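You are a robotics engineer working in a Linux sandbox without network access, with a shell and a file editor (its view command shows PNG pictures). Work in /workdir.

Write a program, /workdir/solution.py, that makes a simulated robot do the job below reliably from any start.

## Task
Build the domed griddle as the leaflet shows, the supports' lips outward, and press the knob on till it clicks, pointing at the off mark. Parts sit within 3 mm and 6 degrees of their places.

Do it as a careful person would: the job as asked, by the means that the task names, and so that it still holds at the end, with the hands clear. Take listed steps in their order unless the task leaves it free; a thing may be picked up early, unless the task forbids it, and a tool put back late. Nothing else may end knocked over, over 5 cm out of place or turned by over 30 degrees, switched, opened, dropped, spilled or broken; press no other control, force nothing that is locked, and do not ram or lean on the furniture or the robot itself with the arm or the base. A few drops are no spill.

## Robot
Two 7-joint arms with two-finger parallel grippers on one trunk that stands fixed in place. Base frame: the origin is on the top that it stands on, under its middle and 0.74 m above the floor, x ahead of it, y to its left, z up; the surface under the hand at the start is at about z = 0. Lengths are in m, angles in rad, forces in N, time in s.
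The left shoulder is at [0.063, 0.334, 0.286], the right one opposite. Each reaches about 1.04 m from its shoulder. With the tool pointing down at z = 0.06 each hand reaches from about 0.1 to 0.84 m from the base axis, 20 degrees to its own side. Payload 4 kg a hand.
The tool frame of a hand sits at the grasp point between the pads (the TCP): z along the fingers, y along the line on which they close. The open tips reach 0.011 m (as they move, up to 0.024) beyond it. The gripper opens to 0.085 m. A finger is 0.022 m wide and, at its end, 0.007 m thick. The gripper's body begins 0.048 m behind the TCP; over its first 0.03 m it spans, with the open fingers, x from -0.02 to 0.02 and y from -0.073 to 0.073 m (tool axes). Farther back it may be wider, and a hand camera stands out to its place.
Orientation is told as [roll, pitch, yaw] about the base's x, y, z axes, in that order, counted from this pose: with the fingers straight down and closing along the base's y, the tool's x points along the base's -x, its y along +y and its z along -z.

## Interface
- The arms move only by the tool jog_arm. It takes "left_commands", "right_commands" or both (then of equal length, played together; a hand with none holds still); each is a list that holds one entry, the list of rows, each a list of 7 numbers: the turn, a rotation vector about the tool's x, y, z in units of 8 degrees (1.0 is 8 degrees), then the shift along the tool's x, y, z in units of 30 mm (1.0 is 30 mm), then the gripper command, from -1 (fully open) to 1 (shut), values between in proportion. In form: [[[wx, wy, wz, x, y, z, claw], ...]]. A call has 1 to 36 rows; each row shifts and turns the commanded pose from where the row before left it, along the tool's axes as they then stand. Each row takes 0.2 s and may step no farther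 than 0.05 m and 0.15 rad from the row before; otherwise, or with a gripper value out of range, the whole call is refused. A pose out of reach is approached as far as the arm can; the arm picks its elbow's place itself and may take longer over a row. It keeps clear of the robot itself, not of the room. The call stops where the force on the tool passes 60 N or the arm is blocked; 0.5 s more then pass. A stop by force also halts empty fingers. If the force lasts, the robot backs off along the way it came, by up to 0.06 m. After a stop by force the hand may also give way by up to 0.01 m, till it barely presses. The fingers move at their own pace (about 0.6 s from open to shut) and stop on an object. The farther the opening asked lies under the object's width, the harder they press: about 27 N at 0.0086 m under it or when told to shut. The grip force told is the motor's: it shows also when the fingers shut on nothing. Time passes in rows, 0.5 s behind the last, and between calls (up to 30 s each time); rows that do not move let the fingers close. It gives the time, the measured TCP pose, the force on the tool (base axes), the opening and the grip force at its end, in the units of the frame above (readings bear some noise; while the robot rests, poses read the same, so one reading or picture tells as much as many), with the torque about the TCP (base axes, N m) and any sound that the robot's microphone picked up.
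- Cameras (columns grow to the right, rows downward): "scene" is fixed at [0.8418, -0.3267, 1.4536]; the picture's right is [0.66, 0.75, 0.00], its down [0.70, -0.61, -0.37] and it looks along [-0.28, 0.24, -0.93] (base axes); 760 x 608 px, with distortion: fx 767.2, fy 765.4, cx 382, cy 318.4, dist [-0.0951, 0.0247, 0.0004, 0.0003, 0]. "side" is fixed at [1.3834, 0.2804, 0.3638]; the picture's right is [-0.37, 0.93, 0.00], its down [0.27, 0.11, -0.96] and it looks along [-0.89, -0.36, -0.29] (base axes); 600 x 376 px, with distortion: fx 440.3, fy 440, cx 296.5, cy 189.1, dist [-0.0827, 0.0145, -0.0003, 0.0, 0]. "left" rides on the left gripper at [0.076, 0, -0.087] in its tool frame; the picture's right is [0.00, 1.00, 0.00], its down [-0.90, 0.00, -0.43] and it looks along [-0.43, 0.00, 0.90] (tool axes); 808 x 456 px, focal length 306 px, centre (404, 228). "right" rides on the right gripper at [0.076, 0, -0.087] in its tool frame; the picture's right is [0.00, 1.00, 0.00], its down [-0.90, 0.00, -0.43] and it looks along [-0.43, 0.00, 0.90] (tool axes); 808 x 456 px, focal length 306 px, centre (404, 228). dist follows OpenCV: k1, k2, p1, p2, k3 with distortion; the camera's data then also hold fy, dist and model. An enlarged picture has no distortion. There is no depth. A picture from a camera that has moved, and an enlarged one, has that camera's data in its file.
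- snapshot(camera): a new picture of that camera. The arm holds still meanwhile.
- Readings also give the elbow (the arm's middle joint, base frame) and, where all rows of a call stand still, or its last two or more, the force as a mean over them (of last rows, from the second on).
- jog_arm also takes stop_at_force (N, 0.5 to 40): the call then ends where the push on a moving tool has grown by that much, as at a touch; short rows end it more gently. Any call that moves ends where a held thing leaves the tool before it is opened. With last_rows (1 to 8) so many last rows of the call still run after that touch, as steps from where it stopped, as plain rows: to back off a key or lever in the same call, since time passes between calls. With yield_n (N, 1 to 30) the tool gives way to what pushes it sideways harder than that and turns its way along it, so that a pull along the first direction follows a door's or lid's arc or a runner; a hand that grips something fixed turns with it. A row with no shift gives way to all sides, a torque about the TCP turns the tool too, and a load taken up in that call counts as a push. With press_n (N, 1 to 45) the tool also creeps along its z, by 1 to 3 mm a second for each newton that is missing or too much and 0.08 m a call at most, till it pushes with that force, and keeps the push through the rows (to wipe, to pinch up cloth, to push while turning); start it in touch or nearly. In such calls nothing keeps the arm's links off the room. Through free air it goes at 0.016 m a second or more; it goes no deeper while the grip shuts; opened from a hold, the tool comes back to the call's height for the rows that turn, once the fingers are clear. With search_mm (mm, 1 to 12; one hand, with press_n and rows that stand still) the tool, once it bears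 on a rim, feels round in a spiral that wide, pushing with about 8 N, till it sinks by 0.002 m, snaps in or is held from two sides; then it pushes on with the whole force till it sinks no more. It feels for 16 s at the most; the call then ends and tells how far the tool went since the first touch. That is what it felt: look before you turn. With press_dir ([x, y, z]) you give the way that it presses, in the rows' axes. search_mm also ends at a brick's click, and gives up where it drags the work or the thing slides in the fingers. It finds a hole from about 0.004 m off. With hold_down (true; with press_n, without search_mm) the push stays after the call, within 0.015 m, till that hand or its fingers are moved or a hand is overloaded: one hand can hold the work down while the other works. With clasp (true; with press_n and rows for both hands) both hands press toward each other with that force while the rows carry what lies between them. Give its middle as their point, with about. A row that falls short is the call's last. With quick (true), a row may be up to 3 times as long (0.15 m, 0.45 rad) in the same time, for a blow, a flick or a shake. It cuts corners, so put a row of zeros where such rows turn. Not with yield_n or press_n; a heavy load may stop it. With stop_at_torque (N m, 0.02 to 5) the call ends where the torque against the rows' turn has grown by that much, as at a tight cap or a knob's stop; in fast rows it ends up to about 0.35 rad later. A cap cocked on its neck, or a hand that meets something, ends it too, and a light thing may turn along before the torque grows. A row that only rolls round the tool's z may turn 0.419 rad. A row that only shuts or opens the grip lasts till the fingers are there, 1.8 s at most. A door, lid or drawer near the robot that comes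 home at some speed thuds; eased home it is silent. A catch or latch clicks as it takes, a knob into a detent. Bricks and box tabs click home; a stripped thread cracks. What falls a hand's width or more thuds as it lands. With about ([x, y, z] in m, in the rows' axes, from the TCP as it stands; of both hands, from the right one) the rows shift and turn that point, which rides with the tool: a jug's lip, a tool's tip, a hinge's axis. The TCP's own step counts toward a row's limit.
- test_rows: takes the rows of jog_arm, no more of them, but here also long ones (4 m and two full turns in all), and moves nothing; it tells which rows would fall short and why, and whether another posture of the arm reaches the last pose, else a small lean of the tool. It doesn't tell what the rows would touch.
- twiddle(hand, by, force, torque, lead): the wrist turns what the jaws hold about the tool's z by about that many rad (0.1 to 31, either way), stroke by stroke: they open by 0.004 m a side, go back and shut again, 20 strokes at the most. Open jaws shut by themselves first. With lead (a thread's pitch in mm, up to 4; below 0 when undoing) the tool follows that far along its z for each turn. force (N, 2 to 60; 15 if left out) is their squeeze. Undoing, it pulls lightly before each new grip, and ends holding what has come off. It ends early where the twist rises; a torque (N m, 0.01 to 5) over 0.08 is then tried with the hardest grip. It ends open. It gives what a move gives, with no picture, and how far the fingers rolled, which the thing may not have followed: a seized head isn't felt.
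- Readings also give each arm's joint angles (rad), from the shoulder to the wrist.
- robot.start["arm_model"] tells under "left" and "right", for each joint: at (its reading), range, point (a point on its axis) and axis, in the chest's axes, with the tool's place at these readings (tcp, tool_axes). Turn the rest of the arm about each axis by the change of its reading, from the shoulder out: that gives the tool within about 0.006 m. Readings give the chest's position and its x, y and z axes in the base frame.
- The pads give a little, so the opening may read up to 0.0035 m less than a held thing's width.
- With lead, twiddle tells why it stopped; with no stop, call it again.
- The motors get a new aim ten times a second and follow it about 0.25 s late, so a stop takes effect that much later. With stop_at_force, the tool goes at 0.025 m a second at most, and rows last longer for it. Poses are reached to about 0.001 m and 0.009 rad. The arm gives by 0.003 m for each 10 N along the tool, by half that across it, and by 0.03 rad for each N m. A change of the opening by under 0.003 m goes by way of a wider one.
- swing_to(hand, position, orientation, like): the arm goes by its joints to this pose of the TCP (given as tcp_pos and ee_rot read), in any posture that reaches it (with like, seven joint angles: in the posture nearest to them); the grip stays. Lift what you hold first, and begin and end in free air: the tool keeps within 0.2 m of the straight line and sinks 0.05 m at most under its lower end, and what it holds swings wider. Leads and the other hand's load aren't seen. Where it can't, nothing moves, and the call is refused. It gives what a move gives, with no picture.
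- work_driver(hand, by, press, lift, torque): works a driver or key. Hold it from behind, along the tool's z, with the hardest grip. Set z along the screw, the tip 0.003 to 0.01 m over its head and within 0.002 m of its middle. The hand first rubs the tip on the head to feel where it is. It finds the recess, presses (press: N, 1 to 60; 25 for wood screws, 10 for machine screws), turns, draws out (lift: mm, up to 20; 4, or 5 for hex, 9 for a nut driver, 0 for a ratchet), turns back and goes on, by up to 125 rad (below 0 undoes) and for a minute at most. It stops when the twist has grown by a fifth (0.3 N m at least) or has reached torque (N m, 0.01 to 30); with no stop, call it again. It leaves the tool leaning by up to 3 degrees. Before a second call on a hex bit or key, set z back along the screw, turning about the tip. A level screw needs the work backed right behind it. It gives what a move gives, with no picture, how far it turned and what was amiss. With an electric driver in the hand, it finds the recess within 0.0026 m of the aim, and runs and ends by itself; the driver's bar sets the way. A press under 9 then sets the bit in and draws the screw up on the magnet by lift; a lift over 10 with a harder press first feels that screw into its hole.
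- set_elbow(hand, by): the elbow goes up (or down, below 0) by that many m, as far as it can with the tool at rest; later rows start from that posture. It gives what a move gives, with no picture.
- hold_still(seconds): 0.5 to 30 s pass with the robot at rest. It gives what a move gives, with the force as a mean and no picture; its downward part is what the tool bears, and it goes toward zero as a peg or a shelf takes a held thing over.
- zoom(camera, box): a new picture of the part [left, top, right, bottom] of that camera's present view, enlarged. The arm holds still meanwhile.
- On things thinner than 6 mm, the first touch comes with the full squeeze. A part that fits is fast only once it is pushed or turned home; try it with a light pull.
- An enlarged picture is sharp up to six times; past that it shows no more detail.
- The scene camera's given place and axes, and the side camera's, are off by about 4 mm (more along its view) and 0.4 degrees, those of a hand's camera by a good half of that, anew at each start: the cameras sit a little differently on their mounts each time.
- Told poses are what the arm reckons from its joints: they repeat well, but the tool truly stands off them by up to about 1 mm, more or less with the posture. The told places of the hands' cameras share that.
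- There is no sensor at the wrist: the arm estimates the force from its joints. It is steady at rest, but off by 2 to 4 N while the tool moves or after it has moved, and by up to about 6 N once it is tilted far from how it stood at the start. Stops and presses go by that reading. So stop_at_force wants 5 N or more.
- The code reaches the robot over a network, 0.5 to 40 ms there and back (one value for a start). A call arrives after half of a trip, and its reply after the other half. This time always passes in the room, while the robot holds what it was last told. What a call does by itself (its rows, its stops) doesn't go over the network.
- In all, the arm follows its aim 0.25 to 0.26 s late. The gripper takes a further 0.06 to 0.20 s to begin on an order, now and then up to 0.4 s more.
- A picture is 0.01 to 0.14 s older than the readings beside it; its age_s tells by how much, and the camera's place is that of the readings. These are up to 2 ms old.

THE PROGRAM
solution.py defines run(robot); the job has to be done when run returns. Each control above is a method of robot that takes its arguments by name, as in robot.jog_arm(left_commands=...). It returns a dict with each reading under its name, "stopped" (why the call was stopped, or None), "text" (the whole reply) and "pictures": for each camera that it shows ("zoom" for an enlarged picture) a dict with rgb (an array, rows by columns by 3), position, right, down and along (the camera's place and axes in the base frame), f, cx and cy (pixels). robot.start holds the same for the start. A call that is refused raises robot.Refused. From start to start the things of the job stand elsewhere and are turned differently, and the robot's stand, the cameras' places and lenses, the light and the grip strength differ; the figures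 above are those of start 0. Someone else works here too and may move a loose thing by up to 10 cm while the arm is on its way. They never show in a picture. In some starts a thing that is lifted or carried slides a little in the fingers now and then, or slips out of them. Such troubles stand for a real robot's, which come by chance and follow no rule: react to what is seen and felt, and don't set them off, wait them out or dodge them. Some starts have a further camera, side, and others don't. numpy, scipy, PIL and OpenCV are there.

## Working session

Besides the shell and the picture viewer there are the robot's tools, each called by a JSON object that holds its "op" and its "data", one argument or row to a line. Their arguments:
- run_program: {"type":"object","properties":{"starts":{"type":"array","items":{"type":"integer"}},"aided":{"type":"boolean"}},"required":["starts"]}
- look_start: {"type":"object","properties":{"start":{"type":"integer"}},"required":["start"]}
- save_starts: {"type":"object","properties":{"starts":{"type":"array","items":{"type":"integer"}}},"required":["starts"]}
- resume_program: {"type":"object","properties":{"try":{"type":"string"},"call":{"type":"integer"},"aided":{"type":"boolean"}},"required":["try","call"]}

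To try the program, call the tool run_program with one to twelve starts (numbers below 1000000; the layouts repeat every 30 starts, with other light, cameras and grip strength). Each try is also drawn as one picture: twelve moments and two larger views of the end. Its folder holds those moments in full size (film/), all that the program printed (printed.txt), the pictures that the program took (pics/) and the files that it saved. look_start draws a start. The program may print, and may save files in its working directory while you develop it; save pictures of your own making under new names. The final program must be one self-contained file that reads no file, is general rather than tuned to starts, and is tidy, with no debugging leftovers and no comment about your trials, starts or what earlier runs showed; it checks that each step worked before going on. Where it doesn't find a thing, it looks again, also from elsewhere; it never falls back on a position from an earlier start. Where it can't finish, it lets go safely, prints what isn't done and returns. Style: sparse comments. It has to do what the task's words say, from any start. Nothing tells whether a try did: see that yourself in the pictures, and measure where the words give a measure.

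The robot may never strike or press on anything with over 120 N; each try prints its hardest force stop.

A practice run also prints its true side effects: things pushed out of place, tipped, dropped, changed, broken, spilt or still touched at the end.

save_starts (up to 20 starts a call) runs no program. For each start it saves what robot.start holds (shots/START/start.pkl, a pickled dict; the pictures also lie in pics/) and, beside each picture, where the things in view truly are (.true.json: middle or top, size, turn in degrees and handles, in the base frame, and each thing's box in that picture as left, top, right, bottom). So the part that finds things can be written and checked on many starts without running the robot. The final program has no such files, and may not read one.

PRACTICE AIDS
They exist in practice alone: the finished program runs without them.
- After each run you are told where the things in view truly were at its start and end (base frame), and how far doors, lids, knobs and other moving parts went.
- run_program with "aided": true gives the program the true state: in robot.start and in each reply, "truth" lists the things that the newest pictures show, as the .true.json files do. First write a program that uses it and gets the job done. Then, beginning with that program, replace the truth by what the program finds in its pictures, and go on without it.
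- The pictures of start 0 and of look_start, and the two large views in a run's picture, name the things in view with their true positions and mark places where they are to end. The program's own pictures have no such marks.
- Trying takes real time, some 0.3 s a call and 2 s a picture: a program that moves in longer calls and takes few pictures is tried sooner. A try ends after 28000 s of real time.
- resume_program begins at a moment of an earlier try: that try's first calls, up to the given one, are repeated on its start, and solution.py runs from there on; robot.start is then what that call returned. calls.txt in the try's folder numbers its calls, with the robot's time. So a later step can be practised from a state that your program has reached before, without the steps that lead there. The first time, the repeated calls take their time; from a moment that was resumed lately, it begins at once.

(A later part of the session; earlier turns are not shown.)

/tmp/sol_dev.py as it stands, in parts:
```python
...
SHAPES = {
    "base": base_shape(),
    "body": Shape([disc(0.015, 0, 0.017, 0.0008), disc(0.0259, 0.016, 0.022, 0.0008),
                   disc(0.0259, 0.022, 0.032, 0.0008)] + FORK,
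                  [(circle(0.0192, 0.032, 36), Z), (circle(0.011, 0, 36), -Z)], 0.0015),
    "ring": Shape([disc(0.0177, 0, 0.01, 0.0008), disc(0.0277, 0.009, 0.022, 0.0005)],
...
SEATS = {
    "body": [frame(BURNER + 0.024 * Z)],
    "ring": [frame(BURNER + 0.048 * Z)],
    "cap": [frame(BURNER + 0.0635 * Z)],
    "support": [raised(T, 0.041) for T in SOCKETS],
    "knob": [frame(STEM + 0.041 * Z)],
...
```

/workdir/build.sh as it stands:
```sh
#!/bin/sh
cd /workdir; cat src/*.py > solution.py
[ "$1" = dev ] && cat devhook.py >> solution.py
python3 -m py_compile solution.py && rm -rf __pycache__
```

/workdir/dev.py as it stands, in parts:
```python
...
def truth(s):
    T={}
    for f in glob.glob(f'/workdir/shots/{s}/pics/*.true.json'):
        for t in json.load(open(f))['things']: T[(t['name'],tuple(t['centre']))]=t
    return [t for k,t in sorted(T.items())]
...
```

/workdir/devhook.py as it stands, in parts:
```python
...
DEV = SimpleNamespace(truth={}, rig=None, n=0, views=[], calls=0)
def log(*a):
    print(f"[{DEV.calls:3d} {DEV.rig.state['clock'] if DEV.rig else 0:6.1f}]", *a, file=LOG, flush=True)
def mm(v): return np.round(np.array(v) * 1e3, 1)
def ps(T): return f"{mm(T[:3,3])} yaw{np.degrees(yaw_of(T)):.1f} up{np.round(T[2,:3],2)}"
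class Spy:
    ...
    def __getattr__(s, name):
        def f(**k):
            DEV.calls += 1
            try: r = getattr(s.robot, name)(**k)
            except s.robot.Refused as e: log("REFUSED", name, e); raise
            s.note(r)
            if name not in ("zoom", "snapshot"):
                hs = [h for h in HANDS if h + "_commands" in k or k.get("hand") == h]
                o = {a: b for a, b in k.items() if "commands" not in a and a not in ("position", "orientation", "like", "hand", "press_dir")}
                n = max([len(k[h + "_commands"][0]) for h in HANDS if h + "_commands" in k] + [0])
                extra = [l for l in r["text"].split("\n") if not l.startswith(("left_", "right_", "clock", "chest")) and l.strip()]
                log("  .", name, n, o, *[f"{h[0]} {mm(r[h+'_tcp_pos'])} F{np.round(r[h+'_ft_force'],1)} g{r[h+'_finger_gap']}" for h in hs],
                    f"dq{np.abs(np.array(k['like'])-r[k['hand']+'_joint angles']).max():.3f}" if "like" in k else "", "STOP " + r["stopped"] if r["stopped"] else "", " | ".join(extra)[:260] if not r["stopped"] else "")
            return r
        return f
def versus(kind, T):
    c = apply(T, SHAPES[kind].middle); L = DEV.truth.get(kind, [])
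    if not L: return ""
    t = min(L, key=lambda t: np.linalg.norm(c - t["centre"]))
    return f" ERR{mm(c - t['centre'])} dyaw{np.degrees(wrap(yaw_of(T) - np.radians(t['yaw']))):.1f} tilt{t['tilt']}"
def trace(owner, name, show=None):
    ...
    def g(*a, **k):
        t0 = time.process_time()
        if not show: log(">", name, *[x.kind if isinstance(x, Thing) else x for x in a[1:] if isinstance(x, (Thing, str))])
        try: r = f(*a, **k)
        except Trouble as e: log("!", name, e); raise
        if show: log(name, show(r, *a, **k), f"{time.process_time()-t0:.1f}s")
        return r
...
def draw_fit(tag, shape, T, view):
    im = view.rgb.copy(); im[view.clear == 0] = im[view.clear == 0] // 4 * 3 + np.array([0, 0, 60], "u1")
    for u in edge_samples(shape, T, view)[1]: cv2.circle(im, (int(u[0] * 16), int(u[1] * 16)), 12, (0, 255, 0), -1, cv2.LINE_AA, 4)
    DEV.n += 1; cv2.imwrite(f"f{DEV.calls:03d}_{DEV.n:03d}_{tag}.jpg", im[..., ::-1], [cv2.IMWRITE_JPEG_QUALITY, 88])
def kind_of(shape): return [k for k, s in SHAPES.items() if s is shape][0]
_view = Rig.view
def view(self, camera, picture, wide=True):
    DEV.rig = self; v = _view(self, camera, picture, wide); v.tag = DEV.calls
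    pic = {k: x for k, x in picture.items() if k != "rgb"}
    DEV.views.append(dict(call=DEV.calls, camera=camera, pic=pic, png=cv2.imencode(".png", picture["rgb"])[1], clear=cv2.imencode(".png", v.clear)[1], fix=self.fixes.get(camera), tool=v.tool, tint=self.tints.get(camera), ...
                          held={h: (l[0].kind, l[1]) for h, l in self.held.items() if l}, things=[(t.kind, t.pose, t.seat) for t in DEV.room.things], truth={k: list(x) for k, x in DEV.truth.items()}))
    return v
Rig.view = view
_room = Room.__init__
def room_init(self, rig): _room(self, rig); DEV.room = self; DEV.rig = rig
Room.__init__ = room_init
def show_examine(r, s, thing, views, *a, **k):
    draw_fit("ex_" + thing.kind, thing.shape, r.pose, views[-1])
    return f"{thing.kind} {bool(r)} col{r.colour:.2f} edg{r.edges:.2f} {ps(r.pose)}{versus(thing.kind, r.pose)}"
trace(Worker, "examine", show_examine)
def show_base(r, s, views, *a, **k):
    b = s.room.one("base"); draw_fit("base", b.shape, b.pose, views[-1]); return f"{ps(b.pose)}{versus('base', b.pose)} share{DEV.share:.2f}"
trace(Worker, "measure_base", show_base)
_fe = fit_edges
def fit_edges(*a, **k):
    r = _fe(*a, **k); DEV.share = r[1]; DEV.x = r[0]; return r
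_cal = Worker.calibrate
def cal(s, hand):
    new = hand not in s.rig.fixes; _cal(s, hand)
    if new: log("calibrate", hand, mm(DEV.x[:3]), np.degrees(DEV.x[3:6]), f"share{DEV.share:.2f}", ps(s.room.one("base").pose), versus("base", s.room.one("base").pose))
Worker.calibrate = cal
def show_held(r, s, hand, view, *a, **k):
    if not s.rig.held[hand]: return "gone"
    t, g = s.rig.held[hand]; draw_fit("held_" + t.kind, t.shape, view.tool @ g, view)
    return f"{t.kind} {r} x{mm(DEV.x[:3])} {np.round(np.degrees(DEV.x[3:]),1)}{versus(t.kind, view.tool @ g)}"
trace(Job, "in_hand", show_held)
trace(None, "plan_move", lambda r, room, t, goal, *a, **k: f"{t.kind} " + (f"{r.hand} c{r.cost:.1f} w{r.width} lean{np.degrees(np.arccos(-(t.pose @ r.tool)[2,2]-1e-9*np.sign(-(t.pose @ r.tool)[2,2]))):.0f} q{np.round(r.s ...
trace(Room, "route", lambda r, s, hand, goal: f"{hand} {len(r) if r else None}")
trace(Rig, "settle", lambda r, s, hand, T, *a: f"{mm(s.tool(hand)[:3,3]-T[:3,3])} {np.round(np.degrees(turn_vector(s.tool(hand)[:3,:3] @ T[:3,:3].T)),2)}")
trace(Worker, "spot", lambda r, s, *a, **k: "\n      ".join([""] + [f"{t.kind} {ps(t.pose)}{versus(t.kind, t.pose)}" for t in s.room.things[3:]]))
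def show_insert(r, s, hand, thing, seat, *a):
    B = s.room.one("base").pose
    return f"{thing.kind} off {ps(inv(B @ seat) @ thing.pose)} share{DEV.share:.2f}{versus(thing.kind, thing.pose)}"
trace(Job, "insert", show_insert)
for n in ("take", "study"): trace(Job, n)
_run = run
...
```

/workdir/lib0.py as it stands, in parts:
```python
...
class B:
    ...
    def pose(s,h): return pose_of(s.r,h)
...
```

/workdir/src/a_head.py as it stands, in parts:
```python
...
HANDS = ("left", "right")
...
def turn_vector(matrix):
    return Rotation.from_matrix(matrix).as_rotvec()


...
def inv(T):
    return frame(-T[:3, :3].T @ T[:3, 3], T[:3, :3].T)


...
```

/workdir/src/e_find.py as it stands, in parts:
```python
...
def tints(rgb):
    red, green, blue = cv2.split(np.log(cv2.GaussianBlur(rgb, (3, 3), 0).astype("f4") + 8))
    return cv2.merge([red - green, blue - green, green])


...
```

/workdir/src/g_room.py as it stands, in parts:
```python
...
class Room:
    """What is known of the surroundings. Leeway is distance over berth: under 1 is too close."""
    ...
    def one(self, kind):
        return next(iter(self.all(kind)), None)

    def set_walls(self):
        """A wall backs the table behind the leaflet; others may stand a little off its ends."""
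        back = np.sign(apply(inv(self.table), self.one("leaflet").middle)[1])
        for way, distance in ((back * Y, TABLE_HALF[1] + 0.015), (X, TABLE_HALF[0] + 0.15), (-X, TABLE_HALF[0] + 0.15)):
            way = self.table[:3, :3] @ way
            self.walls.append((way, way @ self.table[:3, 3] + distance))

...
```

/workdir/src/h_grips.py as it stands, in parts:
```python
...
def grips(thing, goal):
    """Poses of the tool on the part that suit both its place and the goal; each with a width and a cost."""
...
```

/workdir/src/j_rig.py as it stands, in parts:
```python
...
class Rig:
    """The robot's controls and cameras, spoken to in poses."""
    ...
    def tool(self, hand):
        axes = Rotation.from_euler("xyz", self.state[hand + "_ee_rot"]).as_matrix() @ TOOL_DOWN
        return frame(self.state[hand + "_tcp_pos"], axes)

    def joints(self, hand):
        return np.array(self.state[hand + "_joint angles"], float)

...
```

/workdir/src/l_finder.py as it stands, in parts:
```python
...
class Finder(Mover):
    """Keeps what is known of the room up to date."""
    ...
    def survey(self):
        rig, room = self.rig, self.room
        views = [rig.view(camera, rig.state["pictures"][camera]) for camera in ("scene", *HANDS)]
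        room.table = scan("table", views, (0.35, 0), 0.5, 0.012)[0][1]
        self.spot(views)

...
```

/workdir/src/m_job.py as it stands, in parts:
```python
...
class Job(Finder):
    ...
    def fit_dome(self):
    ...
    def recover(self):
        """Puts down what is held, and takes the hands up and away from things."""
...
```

```bash
cd /workdir && python3 - <<'E'
s=open('devhook.py').read()
a=s.index('_view = Rig.view')
head=s[:a]
head=head.replace('''            if name not in ("zoom", "snapshot"):''','''            if name == "test_rows": log("  . test", r["text"][:200])
            elif name not in ("zoom", "snapshot"):''')
i=head.index('                extra = '); j=head.index('            return r\n')
head=head[:i]+'''                log("  .", name[:5], n, *[f"{a[:5]}={b}" for a, b in o.items()], *[f"{h[0]}{mm(r[h+'_tcp_pos'])} F{np.round(r[h+'_ft_force'],1)} g{r[h+'_finger_gap']}" for h in hs],
                    f"dq{np.abs(np.array(k['like'])-r[k['hand']+'_joint angles']).max():.2f}" if "like" in k else "", "STOP " + r["stopped"].split(";")[0][8:110].replace("the force on the tool changed by as much as was asked", "touch") if r["stopped"] else "", "HEARD " + str(r["heard"]) if r.get("heard") else "",
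                    *[l[:200] for l in r["text"].split("\\n") if not l.startswith(("left", "right", "clock", "chest", "heard", "stopped")) and l.strip()], *[l[:200] for l in r["text"].split("\\n") if "short" in l])
'''+head[j:]
tail='''_view = Rig.view
def dump_things(): return [(t.kind, t.pose, None if t.seat is None else [s is t.seat for s in SEATS[t.kind]].index(True)) for t in DEV.room.things]
def view(self, camera, picture, wide=True):
    DEV.rig = self; v = _view(self, camera, picture, wide); v.tag = DEV.calls
    pic = {k: x for k, x in picture.items() if k != "rgb"}
    DEV.views.append(dict(call=DEV.calls, camera=camera, pic=pic, png=cv2.imencode(".png", picture["rgb"])[1], clear=cv2.imencode(".png", v.clear)[1], fix=self.fixes.get(camera), tool=v.tool, tint=self.tints.get(camera), wide=wide,
                          held={h: (l.thing.kind, l.grip) for h, l in self.held.items() if l}, things=dump_things(), table=DEV.room.table, walls=DEV.room.walls, q={h: self.joints(h) for h in HANDS}, truth={k: list(x) for k, x in DEV.truth.items()}))
    return v
Rig.view = view
_room = Room.__init__
def room_init(self, rig): _room(self, rig); DEV.room = self; DEV.rig = rig
Room.__init__ = room_init
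def show_examine(r, s, thing, views, *a, **k):
    draw_fit("ex_" + thing.kind, thing.shape, r.pose, views[-1])
    return f"{thing.kind} {bool(r)} col{r.colour:.2f} edg{r.edges:.2f} {ps(r.pose)}{versus(thing.kind, r.pose)}"
trace(Finder, "examine", show_examine)
def show_base(r, s, views, *a, **k):
    b = s.room.one("base"); draw_fit("base", b.shape, b.pose, views[-1]); return f"{ps(b.pose)}{versus('base', b.pose)} share{DEV.share:.2f}"
trace(Finder, "measure_base", show_base)
_fe = fit_edges
def fit_edges(*a, **k):
    r = _fe(*a, **k); DEV.share = r[1]; DEV.x = r[0]; return r
_fp = fit_pose
def fit_pose(shape, T, views, *a, **k):
    r = _fp(shape, T, views, *a, **k)
    if shape is SHAPES["dome"]:
        log("dome fit", ps(r[0]), versus("dome", r[0]), f"share{r[1]:.2f}")
        for v in views: draw_fit("dome", shape, r[0], v)
    return r
_id = identify
def identify(*a, **k): DEV.seen = _id(*a, **k); return DEV.seen
_cal = Finder.calibrate
def cal(s, hand):
    new = hand not in s.rig.fixes; _cal(s, hand)
    if new: log("calibrate", hand, mm(DEV.x[:3]), np.degrees(DEV.x[3:6]), f"share{DEV.share:.2f}", ps(s.room.one("base").pose), versus("base", s.room.one("base").pose))
Finder.calibrate = cal
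def show_held(r, s, hand, view, *a, **k):
    l = s.rig.held[hand]; draw_fit("held_" + l.thing.kind, l.thing.shape, view.tool @ l.grip, view)
    return f"{l.thing.kind} change {r[0]*1e3:.1f}mm {np.degrees(r[1]):.1f}deg {versus(l.thing.kind, view.tool @ l.grip)}"
trace(Job, "in_hand", show_held)
trace(None, "plan_move", lambda r, room, t, goal, *a, **k: f"{t.kind} " + (f"{r.hand} c{r.cost:.1f} w{r.width} lean{np.degrees(np.arccos(-0.99999*(t.pose @ r.tool)[2,2])):.0f} q{np.round(r.start,2)}" if r else "NONE"))
for n in ("plan_carry", "plan_drag"): trace(None, n, lambda r, *a, **k: "NONE" if not r else f"c{r.cost:.1f} {ps(r.goal)} " + " ".join(f"{h} w{g.width} lean{np.degrees(np.arccos(-0.99999*g.tool[2,2])):.0f} q{np.round(g.track[0],2)}..{np.round(g.track[-1],2)}" for h, g in r.grips.items()))
_route = Room.route
def route(s, hand, goal):
    t0 = time.process_time(); r = _route(s, hand, goal)
    if r is None or len(r) > 1: log("route", hand, r and len(r), f"{time.process_time()-t0:.1f}s")
    return r
Room.route = route
trace(Rig, "settle", lambda r, s, hand, T, *a: f"{mm(s.tool(hand)[:3,3]-T[:3,3])} {np.round(np.degrees(turn_vector(s.tool(hand)[:3,:3] @ T[:3,:3].T)),2)}")
_spot = Finder.spot
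def spot(s, views):
    n = len(s.room.things); _spot(s, views)
    for t in s.room.things[n:]: log("spotted", t.kind, ps(t.pose), versus(t.kind, t.pose))
Finder.spot = spot
def show_sits(r, s, thing, views, *a):
    draw_fit("sits_" + thing.kind, thing.shape, DEV.seen.pose, views[-1])
    return f"{thing.kind} {r} off {ps(inv(s.room.one('base').pose @ thing.seat) @ DEV.seen.pose)} col{DEV.seen.colour:.2f} edg{DEV.seen.edges:.2f}{versus(thing.kind, DEV.seen.pose)}"
trace(Job, "sits", show_sits)
trace(Job, "lower", lambda r, s, hand, tool, *a: f"{r} {mm(s.rig.tool(hand)[:3,3]-tool[:3,3])}")
trace(Job, "carry", lambda r, s, *a, **k: " ".join(f"q{np.round(s.rig.joints(h),2)}" for h in HANDS))
for n in ("fit_part", "fit_dome", "take", "set_down", "check"): trace(Job, n)
for n in ("study", "comb"): trace(Finder, n)
_run = run
def run(robot):
    try: _run(Spy(robot))
    except Exception: log(traceback.format_exc()); print(traceback.format_exc()[-600:])
    finally:
        pickle.dump(DEV.views, open("views.pkl", "wb")); print("calls", DEV.calls, "clock", DEV.rig.state["clock"])
'''
open('devhook.py','w').write(head+tail)
E
cat > exp.py <<'E'
def build(self):
    self.survey(); self.room.set_walls(); rig, room = self.rig, self.room
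    for i in range(3):
        try: self.fit_dome()
        except Trouble as e: print(e); self.recover()
        if room.one("dome") and room.one("dome").pose[2,3] > 0.02: break
E
./build.sh dev
```

```text
(no output)
```

{"op": "run_program", "data": {
  "starts": [1,5,9,12,20,26],
  "aided": true
}}

```text
start 1: the program ran to its end; ended at 420 s after 133 calls; force stops 0; side effects: none; picture: runs/017_start1/film.png
truly, at the start (base frame, m): griddle base middle [0.347, 0.165, 0.034], turned -134.0 degrees; burner body middle [0.042, 0.109, 0.016], turned 19.0 degrees; flame ring middle [0.161, 0.018, 0.011], turned 3.0 degrees; burner cap middle [0.237, -0.217, 0.009], turned -94.0 degrees; dome support middle [0.252, -0.007, 0.026], turned -104.0 degrees; dome support middle [0.301, -0.119, 0.026], turned -10.0 degrees; dome support middle [0.173, -0.159, 0.031], turned -135.0 degrees; griddle dome middle [0.527, 0.424, 0.028], turned -83.0 degrees; control knob middle [0.082, -0.035, 0.011], turned 128.0 degrees; leaflet middle [0.556, -0.023, 0.133], turned -131.0 degrees
truly, at the end (base frame, m): griddle base middle [0.347, 0.165, 0.034], turned -134.0 degrees; burner body middle [-0.252, 0.193, 0.016], turned 86.0 degrees; flame ring middle [0.161, 0.018, 0.011], turned 3.0 degrees; burner cap middle [0.237, -0.217, 0.009], turned -94.0 degrees; dome support middle [0.252, -0.007, 0.026], turned -104.0 degrees; dome support middle [0.301, -0.119, 0.026], turned -10.0 degrees; dome support middle [0.173, -0.159, 0.031], turned -135.0 degrees; griddle dome middle [0.527, 0.424, 0.028], turned -83.0 degrees; control knob middle [0.082, -0.035, 0.011], turned 128.0 degrees; leaflet middle [0.556, -0.023, 0.133], turned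 -131.0 degrees
body: the body slipped out of the fingers
body: the right arm has no free way
body: the right arm has no free way
body: the left arm has no free way
body: the body slipped out of the fingers
body: no grip suits the body
body: no grip suits the body
body: no grip suits the body
body: no grip suits the body
body: no grip suits the body
body: no grip suits the body
body: no grip suits the body
body: no grip suits the body
Not done: body, ring, cap, support, knob, dome
calls 133 clock 420.0

start 5: the program ran to its end; ended at 351 s after 162 calls; force stops 0; side effects: sj support2 is still touched; picture: runs/017_start5/film.png
truly, at the start (base frame, m): griddle base middle [0.431, -0.059, 0.034], turned -176.0 degrees; burner body middle [0.106, 0.105, 0.016], turned 120.0 degrees; flame ring middle [0.109, -0.047, 0.011], turned 101.0 degrees; burner cap middle [0.214, 0.019, 0.009], turned -150.0 degrees; dome support middle [0.257, -0.144, 0.026], turned -46.0 degrees; dome support middle [0.258, -0.27, 0.026], turned -153.0 degrees; dome support middle [0.154, -0.344, 0.026], turned 25.0 degrees; griddle dome middle [0.696, -0.006, 0.028], turned -92.0 degrees; control knob middle [0.186, -0.109, 0.011], turned -65.0 degrees; leaflet middle [0.553, -0.367, 0.133], turned 180.0 degrees
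truly, at the end (base frame, m): griddle base middle [0.431, -0.059, 0.034], turned -176.0 degrees; burner body middle [0.425, -0.082, 0.04], turned -176.0 degrees; flame ring middle [0.431, -0.082, 0.059], turned 165.0 degrees; burner cap middle [0.431, -0.082, 0.072], turned -175.0 degrees; dome support middle [0.439, -0.179, 0.067], turned -86.0 degrees; dome support middle [0.345, -0.039, 0.067], turned 155.0 degrees; dome support middle [0.169, -0.334, 0.261], turned 29.0 degrees; griddle dome middle [0.696, -0.006, 0.028], turned -92.0 degrees; control knob middle [0.186, -0.109, 0.011], turned -65.0 degrees; leaflet middle [0.553, -0.367, 0.133], turned 180.0 degrees
support: swing_to was refused: it found no way there; nothing moved
support: the left arm has no free way
support: the left arm has no free way
support: the left arm has no free way
support: the left arm has no free way
support: the left arm has no free way
support: the left arm has no free way
support: the left arm has no free way
support: the left arm has no free way
support: the left arm has no free way
support: the left arm has no free way
support: the left arm has no free way
support: the left arm has no free way
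d.thing.kind][:1], 45)])
                         ^^^^^^^^^^^^^^^^^^^^^^^^^^^^^^^^^^^^^^^^^^^^^^^^^^^^^^^^^^^^^^^^^^^^^^^
  File "solution.py", line 1887, in g
    try: r = f(*a, **k)
             ~^^^^^^^^^
  File "solution.py", line 1635, in set_down
    index, spin = self.bring(hand, goals)
                  ~~~~~~~~~~^^^^^^^^^^^^^
  File "solution.py", line 1623, in bring
    self.go(hand, start[cost.argmin()])
    ~~~~~~~^^^^^^^^^^^^^^^^^^^^^^^^^^^^
  File "solution.py", line 1312, in go
    raise Trouble(f"the {hand} arm has no free way")
<run_path>.Trouble: the left arm has no free way

calls 162 clock 351.4

start 9: the program ran to its end; ended at 194 s after 96 calls; force stops 0; side effects: none; picture: runs/017_start9/film.png
truly, at the start (base frame, m): griddle base middle [0.449, 0.038, 0.034], turned 165.0 degrees; burner body middle [0.195, -0.336, 0.016], turned -86.0 degrees; flame ring middle [0.112, 0.004, 0.011], turned 9.0 degrees; burner cap middle [0.25, -0.114, 0.009], turned 67.0 degrees; dome support middle [0.333, -0.193, 0.026], turned 30.0 degrees; dome support middle [0.22, -0.185, 0.031], turned 0.0 degrees; dome support middle [0.12, -0.267, 0.026], turned -150.0 degrees; griddle dome middle [0.777, -0.044, 0.028], turned 106.0 degrees; control knob middle [0.242, -0.016, 0.011], turned -160.0 degrees; leaflet middle [0.501, -0.35, 0.133], turned -178.0 degrees
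truly, at the end (base frame, m): griddle base middle [0.449, 0.038, 0.034], turned 165.0 degrees; burner body middle [0.195, -0.336, 0.016], turned -86.0 degrees; flame ring middle [0.112, 0.004, 0.011], turned 9.0 degrees; burner cap middle [0.25, -0.114, 0.009], turned 67.0 degrees; dome support middle [0.333, -0.193, 0.026], turned 30.0 degrees; dome support middle [0.22, -0.185, 0.031], turned 0.0 degrees; dome support middle [0.12, -0.267, 0.026], turned -150.0 degrees; griddle dome middle [0.777, -0.044, 0.028], turned 106.0 degrees; control knob middle [0.242, -0.016, 0.011], turned -160.0 degrees; leaflet middle [0.501, -0.35, 0.133], turned -178.0 degrees
body: the left arm has no free way
body: the left arm has no free way
body: the left arm has no free way
body: the left arm has no free way
body: the left arm has no free way
body: the left arm has no free way
body: the left arm has no free way
body: the left arm has no free way
body: the left arm has no free way
body: the left arm has no free way
body: the left arm has no free way
body: the left arm has no free way
body: the left arm has no free way
Not done: body, ring, cap, support, knob, dome
calls 96 clock 194.1

start 12: the program ran to its end; ended at 357 s after 216 calls; force stops 0; side effects: none; picture: runs/017_start12/film.png
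truly, at the start (base frame, m): griddle base middle [0.485, -0.014, 0.034], turned 29.0 degrees; burner body middle [0.232, 0.039, 0.016], turned -30.0 degrees; flame ring middle [0.147, -0.061, 0.011], turned -117.0 degrees; burner cap middle [0.248, -0.314, 0.009], turned 104.0 degrees; dome support middle [0.328, -0.242, 0.026], turned -128.0 degrees; dome support middle [0.22, -0.185, 0.031], turned 0.0 degrees; dome support middle [0.108, -0.249, 0.026], turned -105.0 degrees; griddle dome middle [0.862, -0.022, 0.028], turned 178.0 degrees; control knob middle [0.265, -0.085, 0.011], turned -68.0 degrees; leaflet middle [0.575, -0.35, 0.133], turned -176.0 degrees
truly, at the end (base frame, m): griddle base middle [0.485, -0.014, 0.034], turned 29.0 degrees; burner body middle [0.48, 0.009, 0.04], turned 30.0 degrees; flame ring middle [0.474, 0.005, 0.059], turned -119.0 degrees; burner cap middle [0.473, 0.004, 0.072], turned 119.0 degrees; dome support middle [0.572, 0.004, 0.067], turned 0.0 degrees; dome support middle [0.427, 0.091, 0.067], turned 119.0 degrees; dome support middle [0.425, -0.078, 0.067], turned -121.0 degrees; griddle dome middle [0.474, 0.006, 0.11], turned -151.0 degrees; control knob middle [0.537, -0.106, 0.052], turned 31.0 degrees; leaflet middle [0.575, -0.35, 0.133], turned -176.0 degrees
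The griddle is built.
calls 216 clock 357.2

start 20: the program ran to its end; ended at 339 s after 202 calls; force stops 0; side effects: none; picture: runs/017_start20/film.png
truly, at the start (base frame, m): griddle base middle [0.323, 0.147, 0.034], turned -144.0 degrees; burner body middle [0.025, 0.114, 0.016], turned -156.0 degrees; flame ring middle [0.084, -0.118, 0.011], turned -10.0 degrees; burner cap middle [0.264, -0.256, 0.009], turned 131.0 degrees; dome support middle [0.325, -0.088, 0.026], turned 112.0 degrees; dome support middle [0.278, -0.128, 0.026], turned 141.0 degrees; dome support middle [0.196, -0.207, 0.026], turned -15.0 degrees; griddle dome middle [0.414, 0.43, 0.028], turned 131.0 degrees; control knob middle [0.106, 0.051, 0.011], turned 167.0 degrees; leaflet middle [0.537, -0.062, 0.133], turned -135.0 degrees
truly, at the end (base frame, m): griddle base middle [0.323, 0.147, 0.034], turned -144.0 degrees; burner body middle [0.331, 0.124, 0.04], turned -143.0 degrees; flame ring middle [0.337, 0.128, 0.059], turned 28.0 degrees; burner cap middle [0.337, 0.128, 0.072], turned 121.0 degrees; dome support middle [0.24, 0.118, 0.067], turned -173.0 degrees; dome support middle [0.394, 0.05, 0.067], turned -54.0 degrees; dome support middle [0.376, 0.217, 0.067], turned 66.0 degrees; griddle dome middle [0.337, 0.129, 0.11], turned 36.0 degrees; control knob middle [0.261, 0.232, 0.052], turned -140.0 degrees; leaflet middle [0.537, -0.062, 0.133], turned -135.0 degrees
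The griddle is built.
calls 202 clock 338.5

start 26: the program ran to its end; ended at 377 s after 222 calls; force stops 0; side effects: none; picture: runs/017_start26/film.png
truly, at the start (base frame, m): griddle base middle [0.297, 0.178, 0.034], turned 89.0 degrees; burner body middle [0.224, -0.16, 0.016], turned 18.0 degrees; flame ring middle [0.507, -0.295, 0.011], turned -138.0 degrees; burner cap middle [0.331, -0.164, 0.009], turned -80.0 degrees; dome support middle [0.365, -0.098, 0.011], turned -151.0 degrees; dome support middle [0.538, -0.162, 0.026], turned -102.0 degrees; dome support middle [0.603, -0.186, 0.026], turned 61.0 degrees; griddle dome middle [0.289, 0.469, 0.028], turned 101.0 degrees; control knob middle [0.248, -0.056, 0.011], turned -55.0 degrees; leaflet middle [0.592, 0.098, 0.133], turned -95.0 degrees
truly, at the end (base frame, m): griddle base middle [0.297, 0.178, 0.034], turned 89.0 degrees; burner body middle [0.274, 0.185, 0.04], turned 89.0 degrees; flame ring middle [0.274, 0.179, 0.059], turned -108.0 degrees; burner cap middle [0.273, 0.178, 0.072], turned -6.0 degrees; dome support middle [0.324, 0.261, 0.067], turned 59.0 degrees; dome support middle [0.322, 0.093, 0.067], turned -61.0 degrees; dome support middle [0.177, 0.179, 0.067], turned 180.0 degrees; griddle dome middle [0.274, 0.178, 0.11], turned 89.0 degrees; control knob middle [0.402, 0.176, 0.052], turned 89.0 degrees; leaflet middle [0.592, 0.098, 0.133], turned -95.0 degrees
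knob: the knob isn't gripped
knob: the knob isn't where it was
dome: the dome isn't where it was
The griddle is built.
calls 222 clock 376.7
```

```bash
cd /workdir && sed -n 10,75p runs/017_start1/log.txt | cut -c1-200
```

```text
[  0    0.0] spotted cap [ 234. -208.    0.] yaw0.0 up[0. 0. 1.]  ERR[-3.   9.  -0.5] dyaw94.0 tilt0
[  0    0.0] spotted body [ 34. 116.   0.] yaw0.0 up[0. 0. 1.]  ERR[-1.1  7.   0. ] dyaw-19.0 tilt0
[  0    0.0] spotted knob [ 82. -24.   0.] yaw0.0 up[0. 0. 1.]  ERR[-0.  11.  -0.7] dyaw-128.0 tilt0
[  0    0.0] > fit_part body
[  0    0.0] plan_move body right c2.1 w0.0518 lean10 q[ 1.52  0.61  0.02  1.69 -0.19  0.95  2.28] 0.7s
[  1    0.0]   . swing 0 l[209.5 590.2 299.7] F[-0.1  0.1 -1. ] g0.0851 dq0.05  
[  2    7.3]   . swing 0 r[301.6 134.8 206.6] F[ 1.2 -0.8  0.5] g0.0851 dq0.03  
[  4   10.1]   . swing 0 r[380.5 172.7 207.3] F[-0.3 -0.5  0.1] g0.0851 dq0.00  
[  6   15.8]   . swing 0 r[350.2 206.4 206.7] F[ 0.4 -1.8  0.2] g0.0851 dq0.02  
[  7   21.9] calibrate right [1.8 0.3 0.2] [-0.0716 -0.0739  0.2071] share0.90 [346.3 165.4   0. ] yaw-133.9 up[0. 0. 1.]  ERR[-0.7  0.4  2.5] dyaw0.1 tilt0
[  7   21.9] > study body
[  8   21.9]   . swing 0 l[209.9 590.1 299.6] F[-0.7  0.1  0.2] g0.0851 dq0.05  
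[  9   23.6]   . swing 0 r[ 39.7 115.1 136.3] F[ 1.4 -1.  -0.5] g0.0851 dq0.02  
[ 11   26.4] examine body True col0.42 edg0.82 [ 34.8 106.6   0.2] yaw18.4 up[-0. -0.  1.] ERR[-0.6 -0.2  0.2] dyaw-0.6 tilt0 3.0s
[ 11   26.4] plan_move body right c2.0 w0.0518 lean10 q[ 1.57  0.64  0.01  1.63 -0.1   1.03 -0.4 ] 0.5s
[ 11   26.4] > take
[ 12   26.4]   . jog_a 1 r[ 40.2 115.2 136. ] F[ 1.2 -0.7 -0.7] g0.0652   
[ 13   31.4]   . swing 0 l[210.  590.1 299.6] F[ 0.  -0.2  0.8] g0.0851 dq0.05  
[ 14   32.3]   . swing 0 r[ 37.8 113.1 114.3] F[0.3 0.5 0.6] g0.0652 dq0.04  
[ 15   33.5] examine body True col0.39 edg0.86 [ 34.6 106.6   0.6] yaw18.1 up[-0.01 -0.    1.  ] ERR[-0.7 -0.2  0.5] dyaw-0.9 tilt0 3.0s
[ 16   33.5]   . jog_a 1 r[ 38.2 112.4 115.6] F[ 0.1  0.3 -0.7] g0.0652   
[ 17   37.3]   . jog_a 16 stop_=7 r[ 35.9 109.1  41.6] F[ 0.  -1.1  0.7] g0.0652   
[ 18   41.0]   . jog_a 1 r[ 35.9 109.1  41.7] F[-0.3 -1.4  0.2] g0.052   
[ 19   42.4]   . jog_a 6 r[ 37.6 111.7 115.9] F[ 0.  -0.8 -0.7] g0.0  STOP in row 6 (right hand): the held thing left the tool 
[ 19   44.9] ! take the body slipped out of the fingers
[ 19   44.9] ! fit_part the body slipped out of the fingers
[ 19   44.9] > fit_part body
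[ 20   44.9]   . swing 0 l[209.9 590.1 299.6] F[-0.2 -0.2  0.2] g0.0851 dq0.05  
[ 21   46.2]   . swing 0 r[ 50.3 134.4 195.8] F[ 0.7  0.  -0.9] g0.0 dq0.02  
[ 22   47.4] > comb body
[ 22   47.4] examine body False col0.67 edg0.10 [-130.8  354.3   -0. ] yaw-126.0 up[ 0. -0.  1.] ERR[-187.9  251.7   -2. ] dyaw-159.0 tilt55 2.9s
[ 22   47.4] examine body False col0.70 edg0.13 [-261.4  261.6   12.1] yaw98.9 up[0.83 0.07 0.56] ERR[-310.9  155.8    8.7] dyaw65.9 tilt55 3.1s
[ 22   47.4] examine body False col0.80 edg0.05 [-327.3  184.6   12.1] yaw-100.5 up[ 0.53 -0.64  0.56] ERR[-368.6   85.3    6.7] dyaw-133.5 tilt55 2.9s
[ 22   47.4] examine body True col0.06 edg0.66 [ 37.2 102.   12.1] yaw34.3 up[-0.35  0.75  0.56] ERR[-0.5 -0.1  0.6] dyaw1.3 tilt55 2.7s
[ 22   47.4] examine body False col0.79 edg0.08 [285.1  94.2  40. ] yaw74.2 up[ 0. -0.  1.] ERR[233.9   3.8  38. ] dyaw41.2 tilt55 3.5s
[ 22   47.4] examine body False col0.81 edg0.08 [286.8  92.6  40. ] yaw78.7 up[-0. -0.  1.] ERR[235.1   2.4  38. ] dyaw45.7 tilt55 3.4s
[ 22   47.4] examine body False col0.59 edg0.07 [318.4  95.1  52.1] yaw106.5 up[-0.41 -0.72  0.56] ERR[250.4   4.4  40.2] dyaw73.5 tilt55 2.9s
[ 23   47.4] plan_move body NONE 0.1s
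[ 24   47.4]   . swing 0 r[ 59.8 -30.2 300. ] F[-0.8  0.  -0.9] g0.0 dq0.00  
[ 25   73.1]   . swing 0 l[330.5 126.2 206.6] F[-0.7 -0.6 -1. ] g0.0851 dq0.06  
[ 27   78.2]   . swing 0 l[393.  169.3 206.8] F[-0.7 -0.8 -0.4] g0.0851 dq0.01  
[ 29   83.5]   . swing 0 l[323.4 194.5 206.8] F[-0.8 -0.5 -0.2] g0.0851 dq0.04  
[ 30   94.4] calibrate left [ 1.1  1.9 -0.8] [0.0581 0.0762 0.0333] share0.72 [346.1 164.8   0. ] yaw-133.5 up[0. 0. 1.]  ERR[-0.9 -0.2  2.5] dyaw0.5 tilt0
[ 30   94.4] > study body
[ 31   94.4]   . swing 0 r[ 50.9  97.1 138. ] F[-0.8 -1.9 -0.3] g0.0 dq0.01  
[ 33   97.1] examine ring True col0.56 edg0.73 [161.1  17.    0.1] yaw-1.1 up[ 0. -0.  1.] ERR[ 0.  -1.   0.1] dyaw-4.1 tilt0 0.4s
[ 33   97.1] examine knob True col0.46 edg0.64 [ 81.4 -36.5  -0. ] yaw129.8 up[0. 0. 1.] ERR[-0.6 -1.5 -0.7] dyaw1.8 tilt0 1.2s
[ 33   97.1] examine body True col0.38 edg0.71 [ 36.9 102.1  12.1] yaw32.1 up[-0.42  0.72  0.56] ERR[-0.6 -0.1  0.3] dyaw-0.9 tilt55 2.5s
[ 33   97.1] plan_move body NONE 0.1s
[ 33   97.1] plan_move body NONE 0.1s
[ 33   97.1] plan_move body NONE 0.1s
[ 33   97.1] plan_move body NONE 0.1s
[ 33   97.1] plan_move body NONE 0.1s
[ 33   97.1] plan_move body right c4.2 w0.0518 lean44 q[ 1.71  1.04 -0.41  1.18  0.62  1.75  0.25] 0.2s
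[ 33   97.1] > take
[ 34   97.1]   . jog_a 1 r[ 51.4  97.  138.4] F[ 0.  -1.9 -0.2] g0.0652   
[ 35  103.5]   . swing 0 l[319.3 180.3 300.1] F[-0.8 -0.7 -0.8] g0.0851 dq0.05  
[ 36  105.5]   . swing 0 r[ 29.3 108.8 114.5] F[ 0.6 -0.2  0.4] g0.0652 dq0.03  
[ 37  110.5] examine body True col0.23 edg0.70 [ 37.5 102.2  12.4] yaw34.9 up[-0.35  0.75  0.57] ERR[-0.1  0.4  1.1] dyaw1.9 tilt55 2.2s
[ 38  110.5]   . jog_a 1 r[ 26.6 106.7 115.6] F[0.  0.3 0.3] g0.0652   
[ 39  113.5]   . jog_a 18 stop_=7 r[41.8 96.2 37.9] F[-0.3  0.5  1.1] g0.0652   
[ 40  117.6]   . jog_a 1 r[41.8 96.2 38. ] F[-0.4  0.3  0.9] g0.052   
[ 41  119.0]   . jog_a 7 r[ 26.1 106.7 115.8] F[ 0.2 -1.4 -2.6] g0.052   
[ 41  120.9] > set_down right
[ 41  120.9] route right 2 0.1s
[ 42  120.9]   . swing 0 r[-46.8 129.7 132.4] F[ 0.5 -0.4 -2.5] g0.052 dq0.01  
```

```bash
cd /workdir && grep -A70 "> fit_dome" runs/017_start12/log.txt | cut -c1-250 | tail -52
```

```text
[174  285.4]   . swing 0 r[496.7 -63.4 206.8] F[-0.1  0.4 -1. ] g0.0851 dq0.00  
[175  290.8] calibrate right [ 2.6 -1.9  0.9] [ 0.0232 -0.1576  0.1351] share0.88 [484.7 -14.    0. ] yaw29.1 up[0. 0. 1.]  ERR[-0.3  0.   2.5] dyaw0.1 tilt0
[176  290.8]   . swing 0 r[774.8 -17.9 202.5] F[ 1.6 -1.8 -0.9] g0.0851 dq0.02  
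[177  293.9] dome fit [860.8 -22.3   0.1] yaw-2.5 up[0. 0. 1.]  ERR[-1.2 -0.3 -0.6] dyaw179.5 tilt0 share0.88
[177  293.9] plan_carry NONE 0.5s
[177  293.9] plan_carry c1.3 [473.7   5.7  81.7] yaw29.1 up[0. 0. 1.] left w0.018 lean15 q[ 0.07  0.85 -0.    1.2  -0.08  0.84  0.28]..[ 0.2   0.63 -0.26  1.45 -0.01  0.87  0.66] right w0.018 lean15 q[ 0.62  0.95 -0.    0.99  0.24  1.06  2.11]..[1.08
[177  293.9] plan_drag c1.9 [700.8 137.7   0.1] yaw72.5 up[ 0. -0.  1.] right w0.068 lean15 q[ 0.64  1.04  0.4   0.83 -0.24  1.08 -0.42]..[ 0.35  0.97 -0.17  1.03 -0.06  0.97  0.86] 1.7s
[178  293.9]   . jog_a 1 r[774.6 -17.9 202.4] F[ 0.3 -1.6 -0.6] g0.0851   
[179  297.0]   . swing 0 r[720.7 -16.3 119.7] F[-0.1 -3.4  0.6] g0.0851 dq0.03  
[180  299.5] dome fit [861.1 -22.5   0.1] yaw-2.6 up[0. 0. 1.]  ERR[-0.9 -0.5 -0.6] dyaw179.4 tilt0 share0.84
[181  299.5]   . jog_a 1 r[721.9 -16.1 119.9] F[ 0.  -0.8 -1.5] g0.0851   
[182  300.4]   . jog_a 22 stop_=7 r[730.  -16.7  28.6] F[ 0.6  0.  -0.1] g0.0851   
[183  305.3]   . jog_a 1 r[730.2 -16.2  28.7] F[-0.1 -2.2 -0.4] g0.068   
[184  306.9]   . test every row is in reach
[185  306.9]   . jog_a 25 r[661.5  12.   30.8] F[-0.2 -2.8 -1.8] g0.068   
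[185  312.4] carry q[ 0.04  0.26  0.06  1.47 -0.01  1.41 -1.56] q[ 0.35  1.07 -0.19  1.06 -0.04  0.85  0.86] 0.0s
[186  312.4]   . test every row is in reach
[187  312.4]   . jog_a 2 r[662.   11.9  28.9] F[-0.7 -1.8 -0.4] g0.068   
[187  313.3] carry q[ 0.04  0.26  0.06  1.47 -0.01  1.41 -1.56] q[ 0.34  1.07 -0.19  1.05 -0.04  0.84  0.87] 0.0s
[188  313.3]   . jog_a 1 r[662.   11.9  28.9] F[-0.8 -2.2  0.6] g0.0843   
[189  314.4]   . jog_a 8 r[659.7   3.3 122.8] F[ 0.  -1.7 -1. ] g0.0843   
[189  316.6] > fit_dome
[190  316.6]   . swing 0 r[ 465.6 -221.8  330.3] F[-0.1  0.  -0.8] g0.0843 dq0.05  
[191  319.6]   . swing 0 l[689.  159.7 223.4] F[-0.8 -0.4 -0.1] g0.0423 dq0.02  
[192  322.6] dome fit [701.3 137.3   1.6] yaw72.5 up[0.01 0.   1.  ]  ERR[-0.7  0.2  1. ] dyaw-179.5 tilt0 share0.81
[192  322.6] plan_carry c1.3 [473.7   5.7  81.7] yaw29.1 up[0. 0. 1.] left w0.018 lean15 q[ 0.07  0.85 -0.    1.2  -0.07  0.84  0.28]..[ 0.2   0.63 -0.27  1.45 -0.    0.87  0.66] right w0.018 lean15 q[ 0.62  0.94 -0.    0.99  0.23  1.05  2.12]..[1.09
[193  322.6]   . jog_a 1 l[689.  160.  224.2] F[-0.7  0.6  0.3] g0.0325 r[ 465.9 -221.2  330. ] F[ 0.1 -1.1 -0.5] g0.0316   
[194  324.9]   . swing 0 l[730.3 264.4 121.6] F[ 1.3 -0.4 -0.6] g0.0325 dq0.01  
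[195  333.2]   . swing 0 r[651.9  16.6 121.1] F[ 2.8 -2.3  2.3] g0.0316 dq0.00  
[197  335.8] dome fit [701.7 137.3   1.4] yaw72.2 up[0.01 0.   1.  ]  ERR[-0.3  0.1  0.8] dyaw-179.8 tilt0 share0.55
[198  335.8]   . jog_a 1 l[731.8 263.6 122.1] F[ 0.7 -0.5 -0.4] g0.0325 r[651.7  16.4 122.3] F[ 1.4 -1.6 -0.2] g0.0316   
[199  336.8]   . jog_a 21 stop_=7 l[738.3 262.3  37.3] F[ 1.1  0.5 -0.4] g0.0325 r[658.8  14.   37. ] F[ 1.  -2.9  0.2] g0.0316   
[200  341.5]   . jog_a 1 l[738.3 261.9  37.6] F[-0.4 -0.4  2.3] g0.0179 r[658.9  14.2  37.2] F[ 1.8 -1.7 -1.3] g0.0179   
[201  342.6]   . test every row is in reach
[202  342.6]   . jog_a 22 l[584.9  72.4 149.4] F[ 0.3 -0.9 -3.5] g0.0179 r[358.2 -55.2 150.7] F[ 0.3 -1.6 -2.4] g0.0179   
[202  347.6] carry q[ 0.2   0.68 -0.28  1.48  0.03  0.79  0.64] q[1.09 0.49 0.23 1.82 0.17 0.95 1.1 ] 0.0s
[204  347.6] measure_base [485.  -14.5   0. ] yaw29.2 up[-0.  0.  1.] ERR[ 0.  -0.5  2.5] dyaw0.2 tilt0 share0.75 0.5s
[204  347.6] dome fit [473.2   5.2 113.2] yaw29.3 up[-0. -0.  1.]  ERR[ 0.2 -0.6  0.5] dyaw-179.7 tilt0 share0.85
[205  347.6]   . test every row is in reach
[206  347.6]   . jog_a 4 l[585.6  72.2 134.4] F[ 2.9  1.2 -3.8] g0.0179 r[358.9 -54.7 134.7] F[ 1.5 -0.4 -2.3] g0.0179   
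[206  349.7] carry q[ 0.2   0.7  -0.28  1.5   0.03  0.75  0.64] q[1.08 0.51 0.22 1.84 0.17 0.9  1.09] 0.0s
[208  349.7] measure_base [484.9 -14.4   0. ] yaw29.2 up[-0. -0.  1.] ERR[-0.1 -0.4  2.5] dyaw0.2 tilt0 share0.78 0.4s
[208  349.7] dome fit [473.8   5.4  97.6] yaw29.2 up[-0.   -0.01  1.  ]  ERR[-0.3 -0.4 -0.1] dyaw-179.8 tilt0 share0.85
[209  349.7]   . test every row is in reach
[210  349.7]   . jog_a 3 l[585.8  71.9 135.1] F[-0.6  0.2 -1.9] g0.0179 r[359.3 -55.2 135.1] F[ 0.5 -0.2 -1.9] g0.0179   
[210  351.5] carry q[ 0.21  0.7  -0.28  1.48  0.04  0.77  0.64] q[1.07 0.51 0.22 1.84 0.17 0.9  1.1 ] 0.0s
[211  351.5]   . test every row is in reach
[212  351.5]   . jog_a 11 stop_=6 l[586.5  71.9 119.7] F[ 0.2  0.3 -0.6] g0.0179 r[359.6 -54.6 119.9] F[ 1.9 -1.  -2.5] g0.0179  STOP in row 11 (right hand): touch 
[212  354.2] carry q[ 0.21  0.73 -0.27  1.5   0.04  0.73  0.65] q[1.08 0.54 0.22 1.85 0.17 0.86 1.08] 0.0s
[213  354.2]   . jog_a 1 l[586.5  71.9 119.8] F[0.  1.2 0. ] g0.0344 r[359.6 -54.6 120. ] F[ 1.7 -1.8  1.2] g0.0344   
[214  355.3]   . jog_a 7 l[582.3  77.3 202.7] F[ 1.   0.4 -1.5] g0.0344 r[355.7 -49.2 202.3] F[ 2.1 -2.  -0.6] g0.0344   
[216  357.2] dome fit [474.    6.2  83.1] yaw29.1 up[-0.  0.  1.]  ERR[0.1 0.2 0.4] dyaw-179.9 tilt0 share0.63
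```

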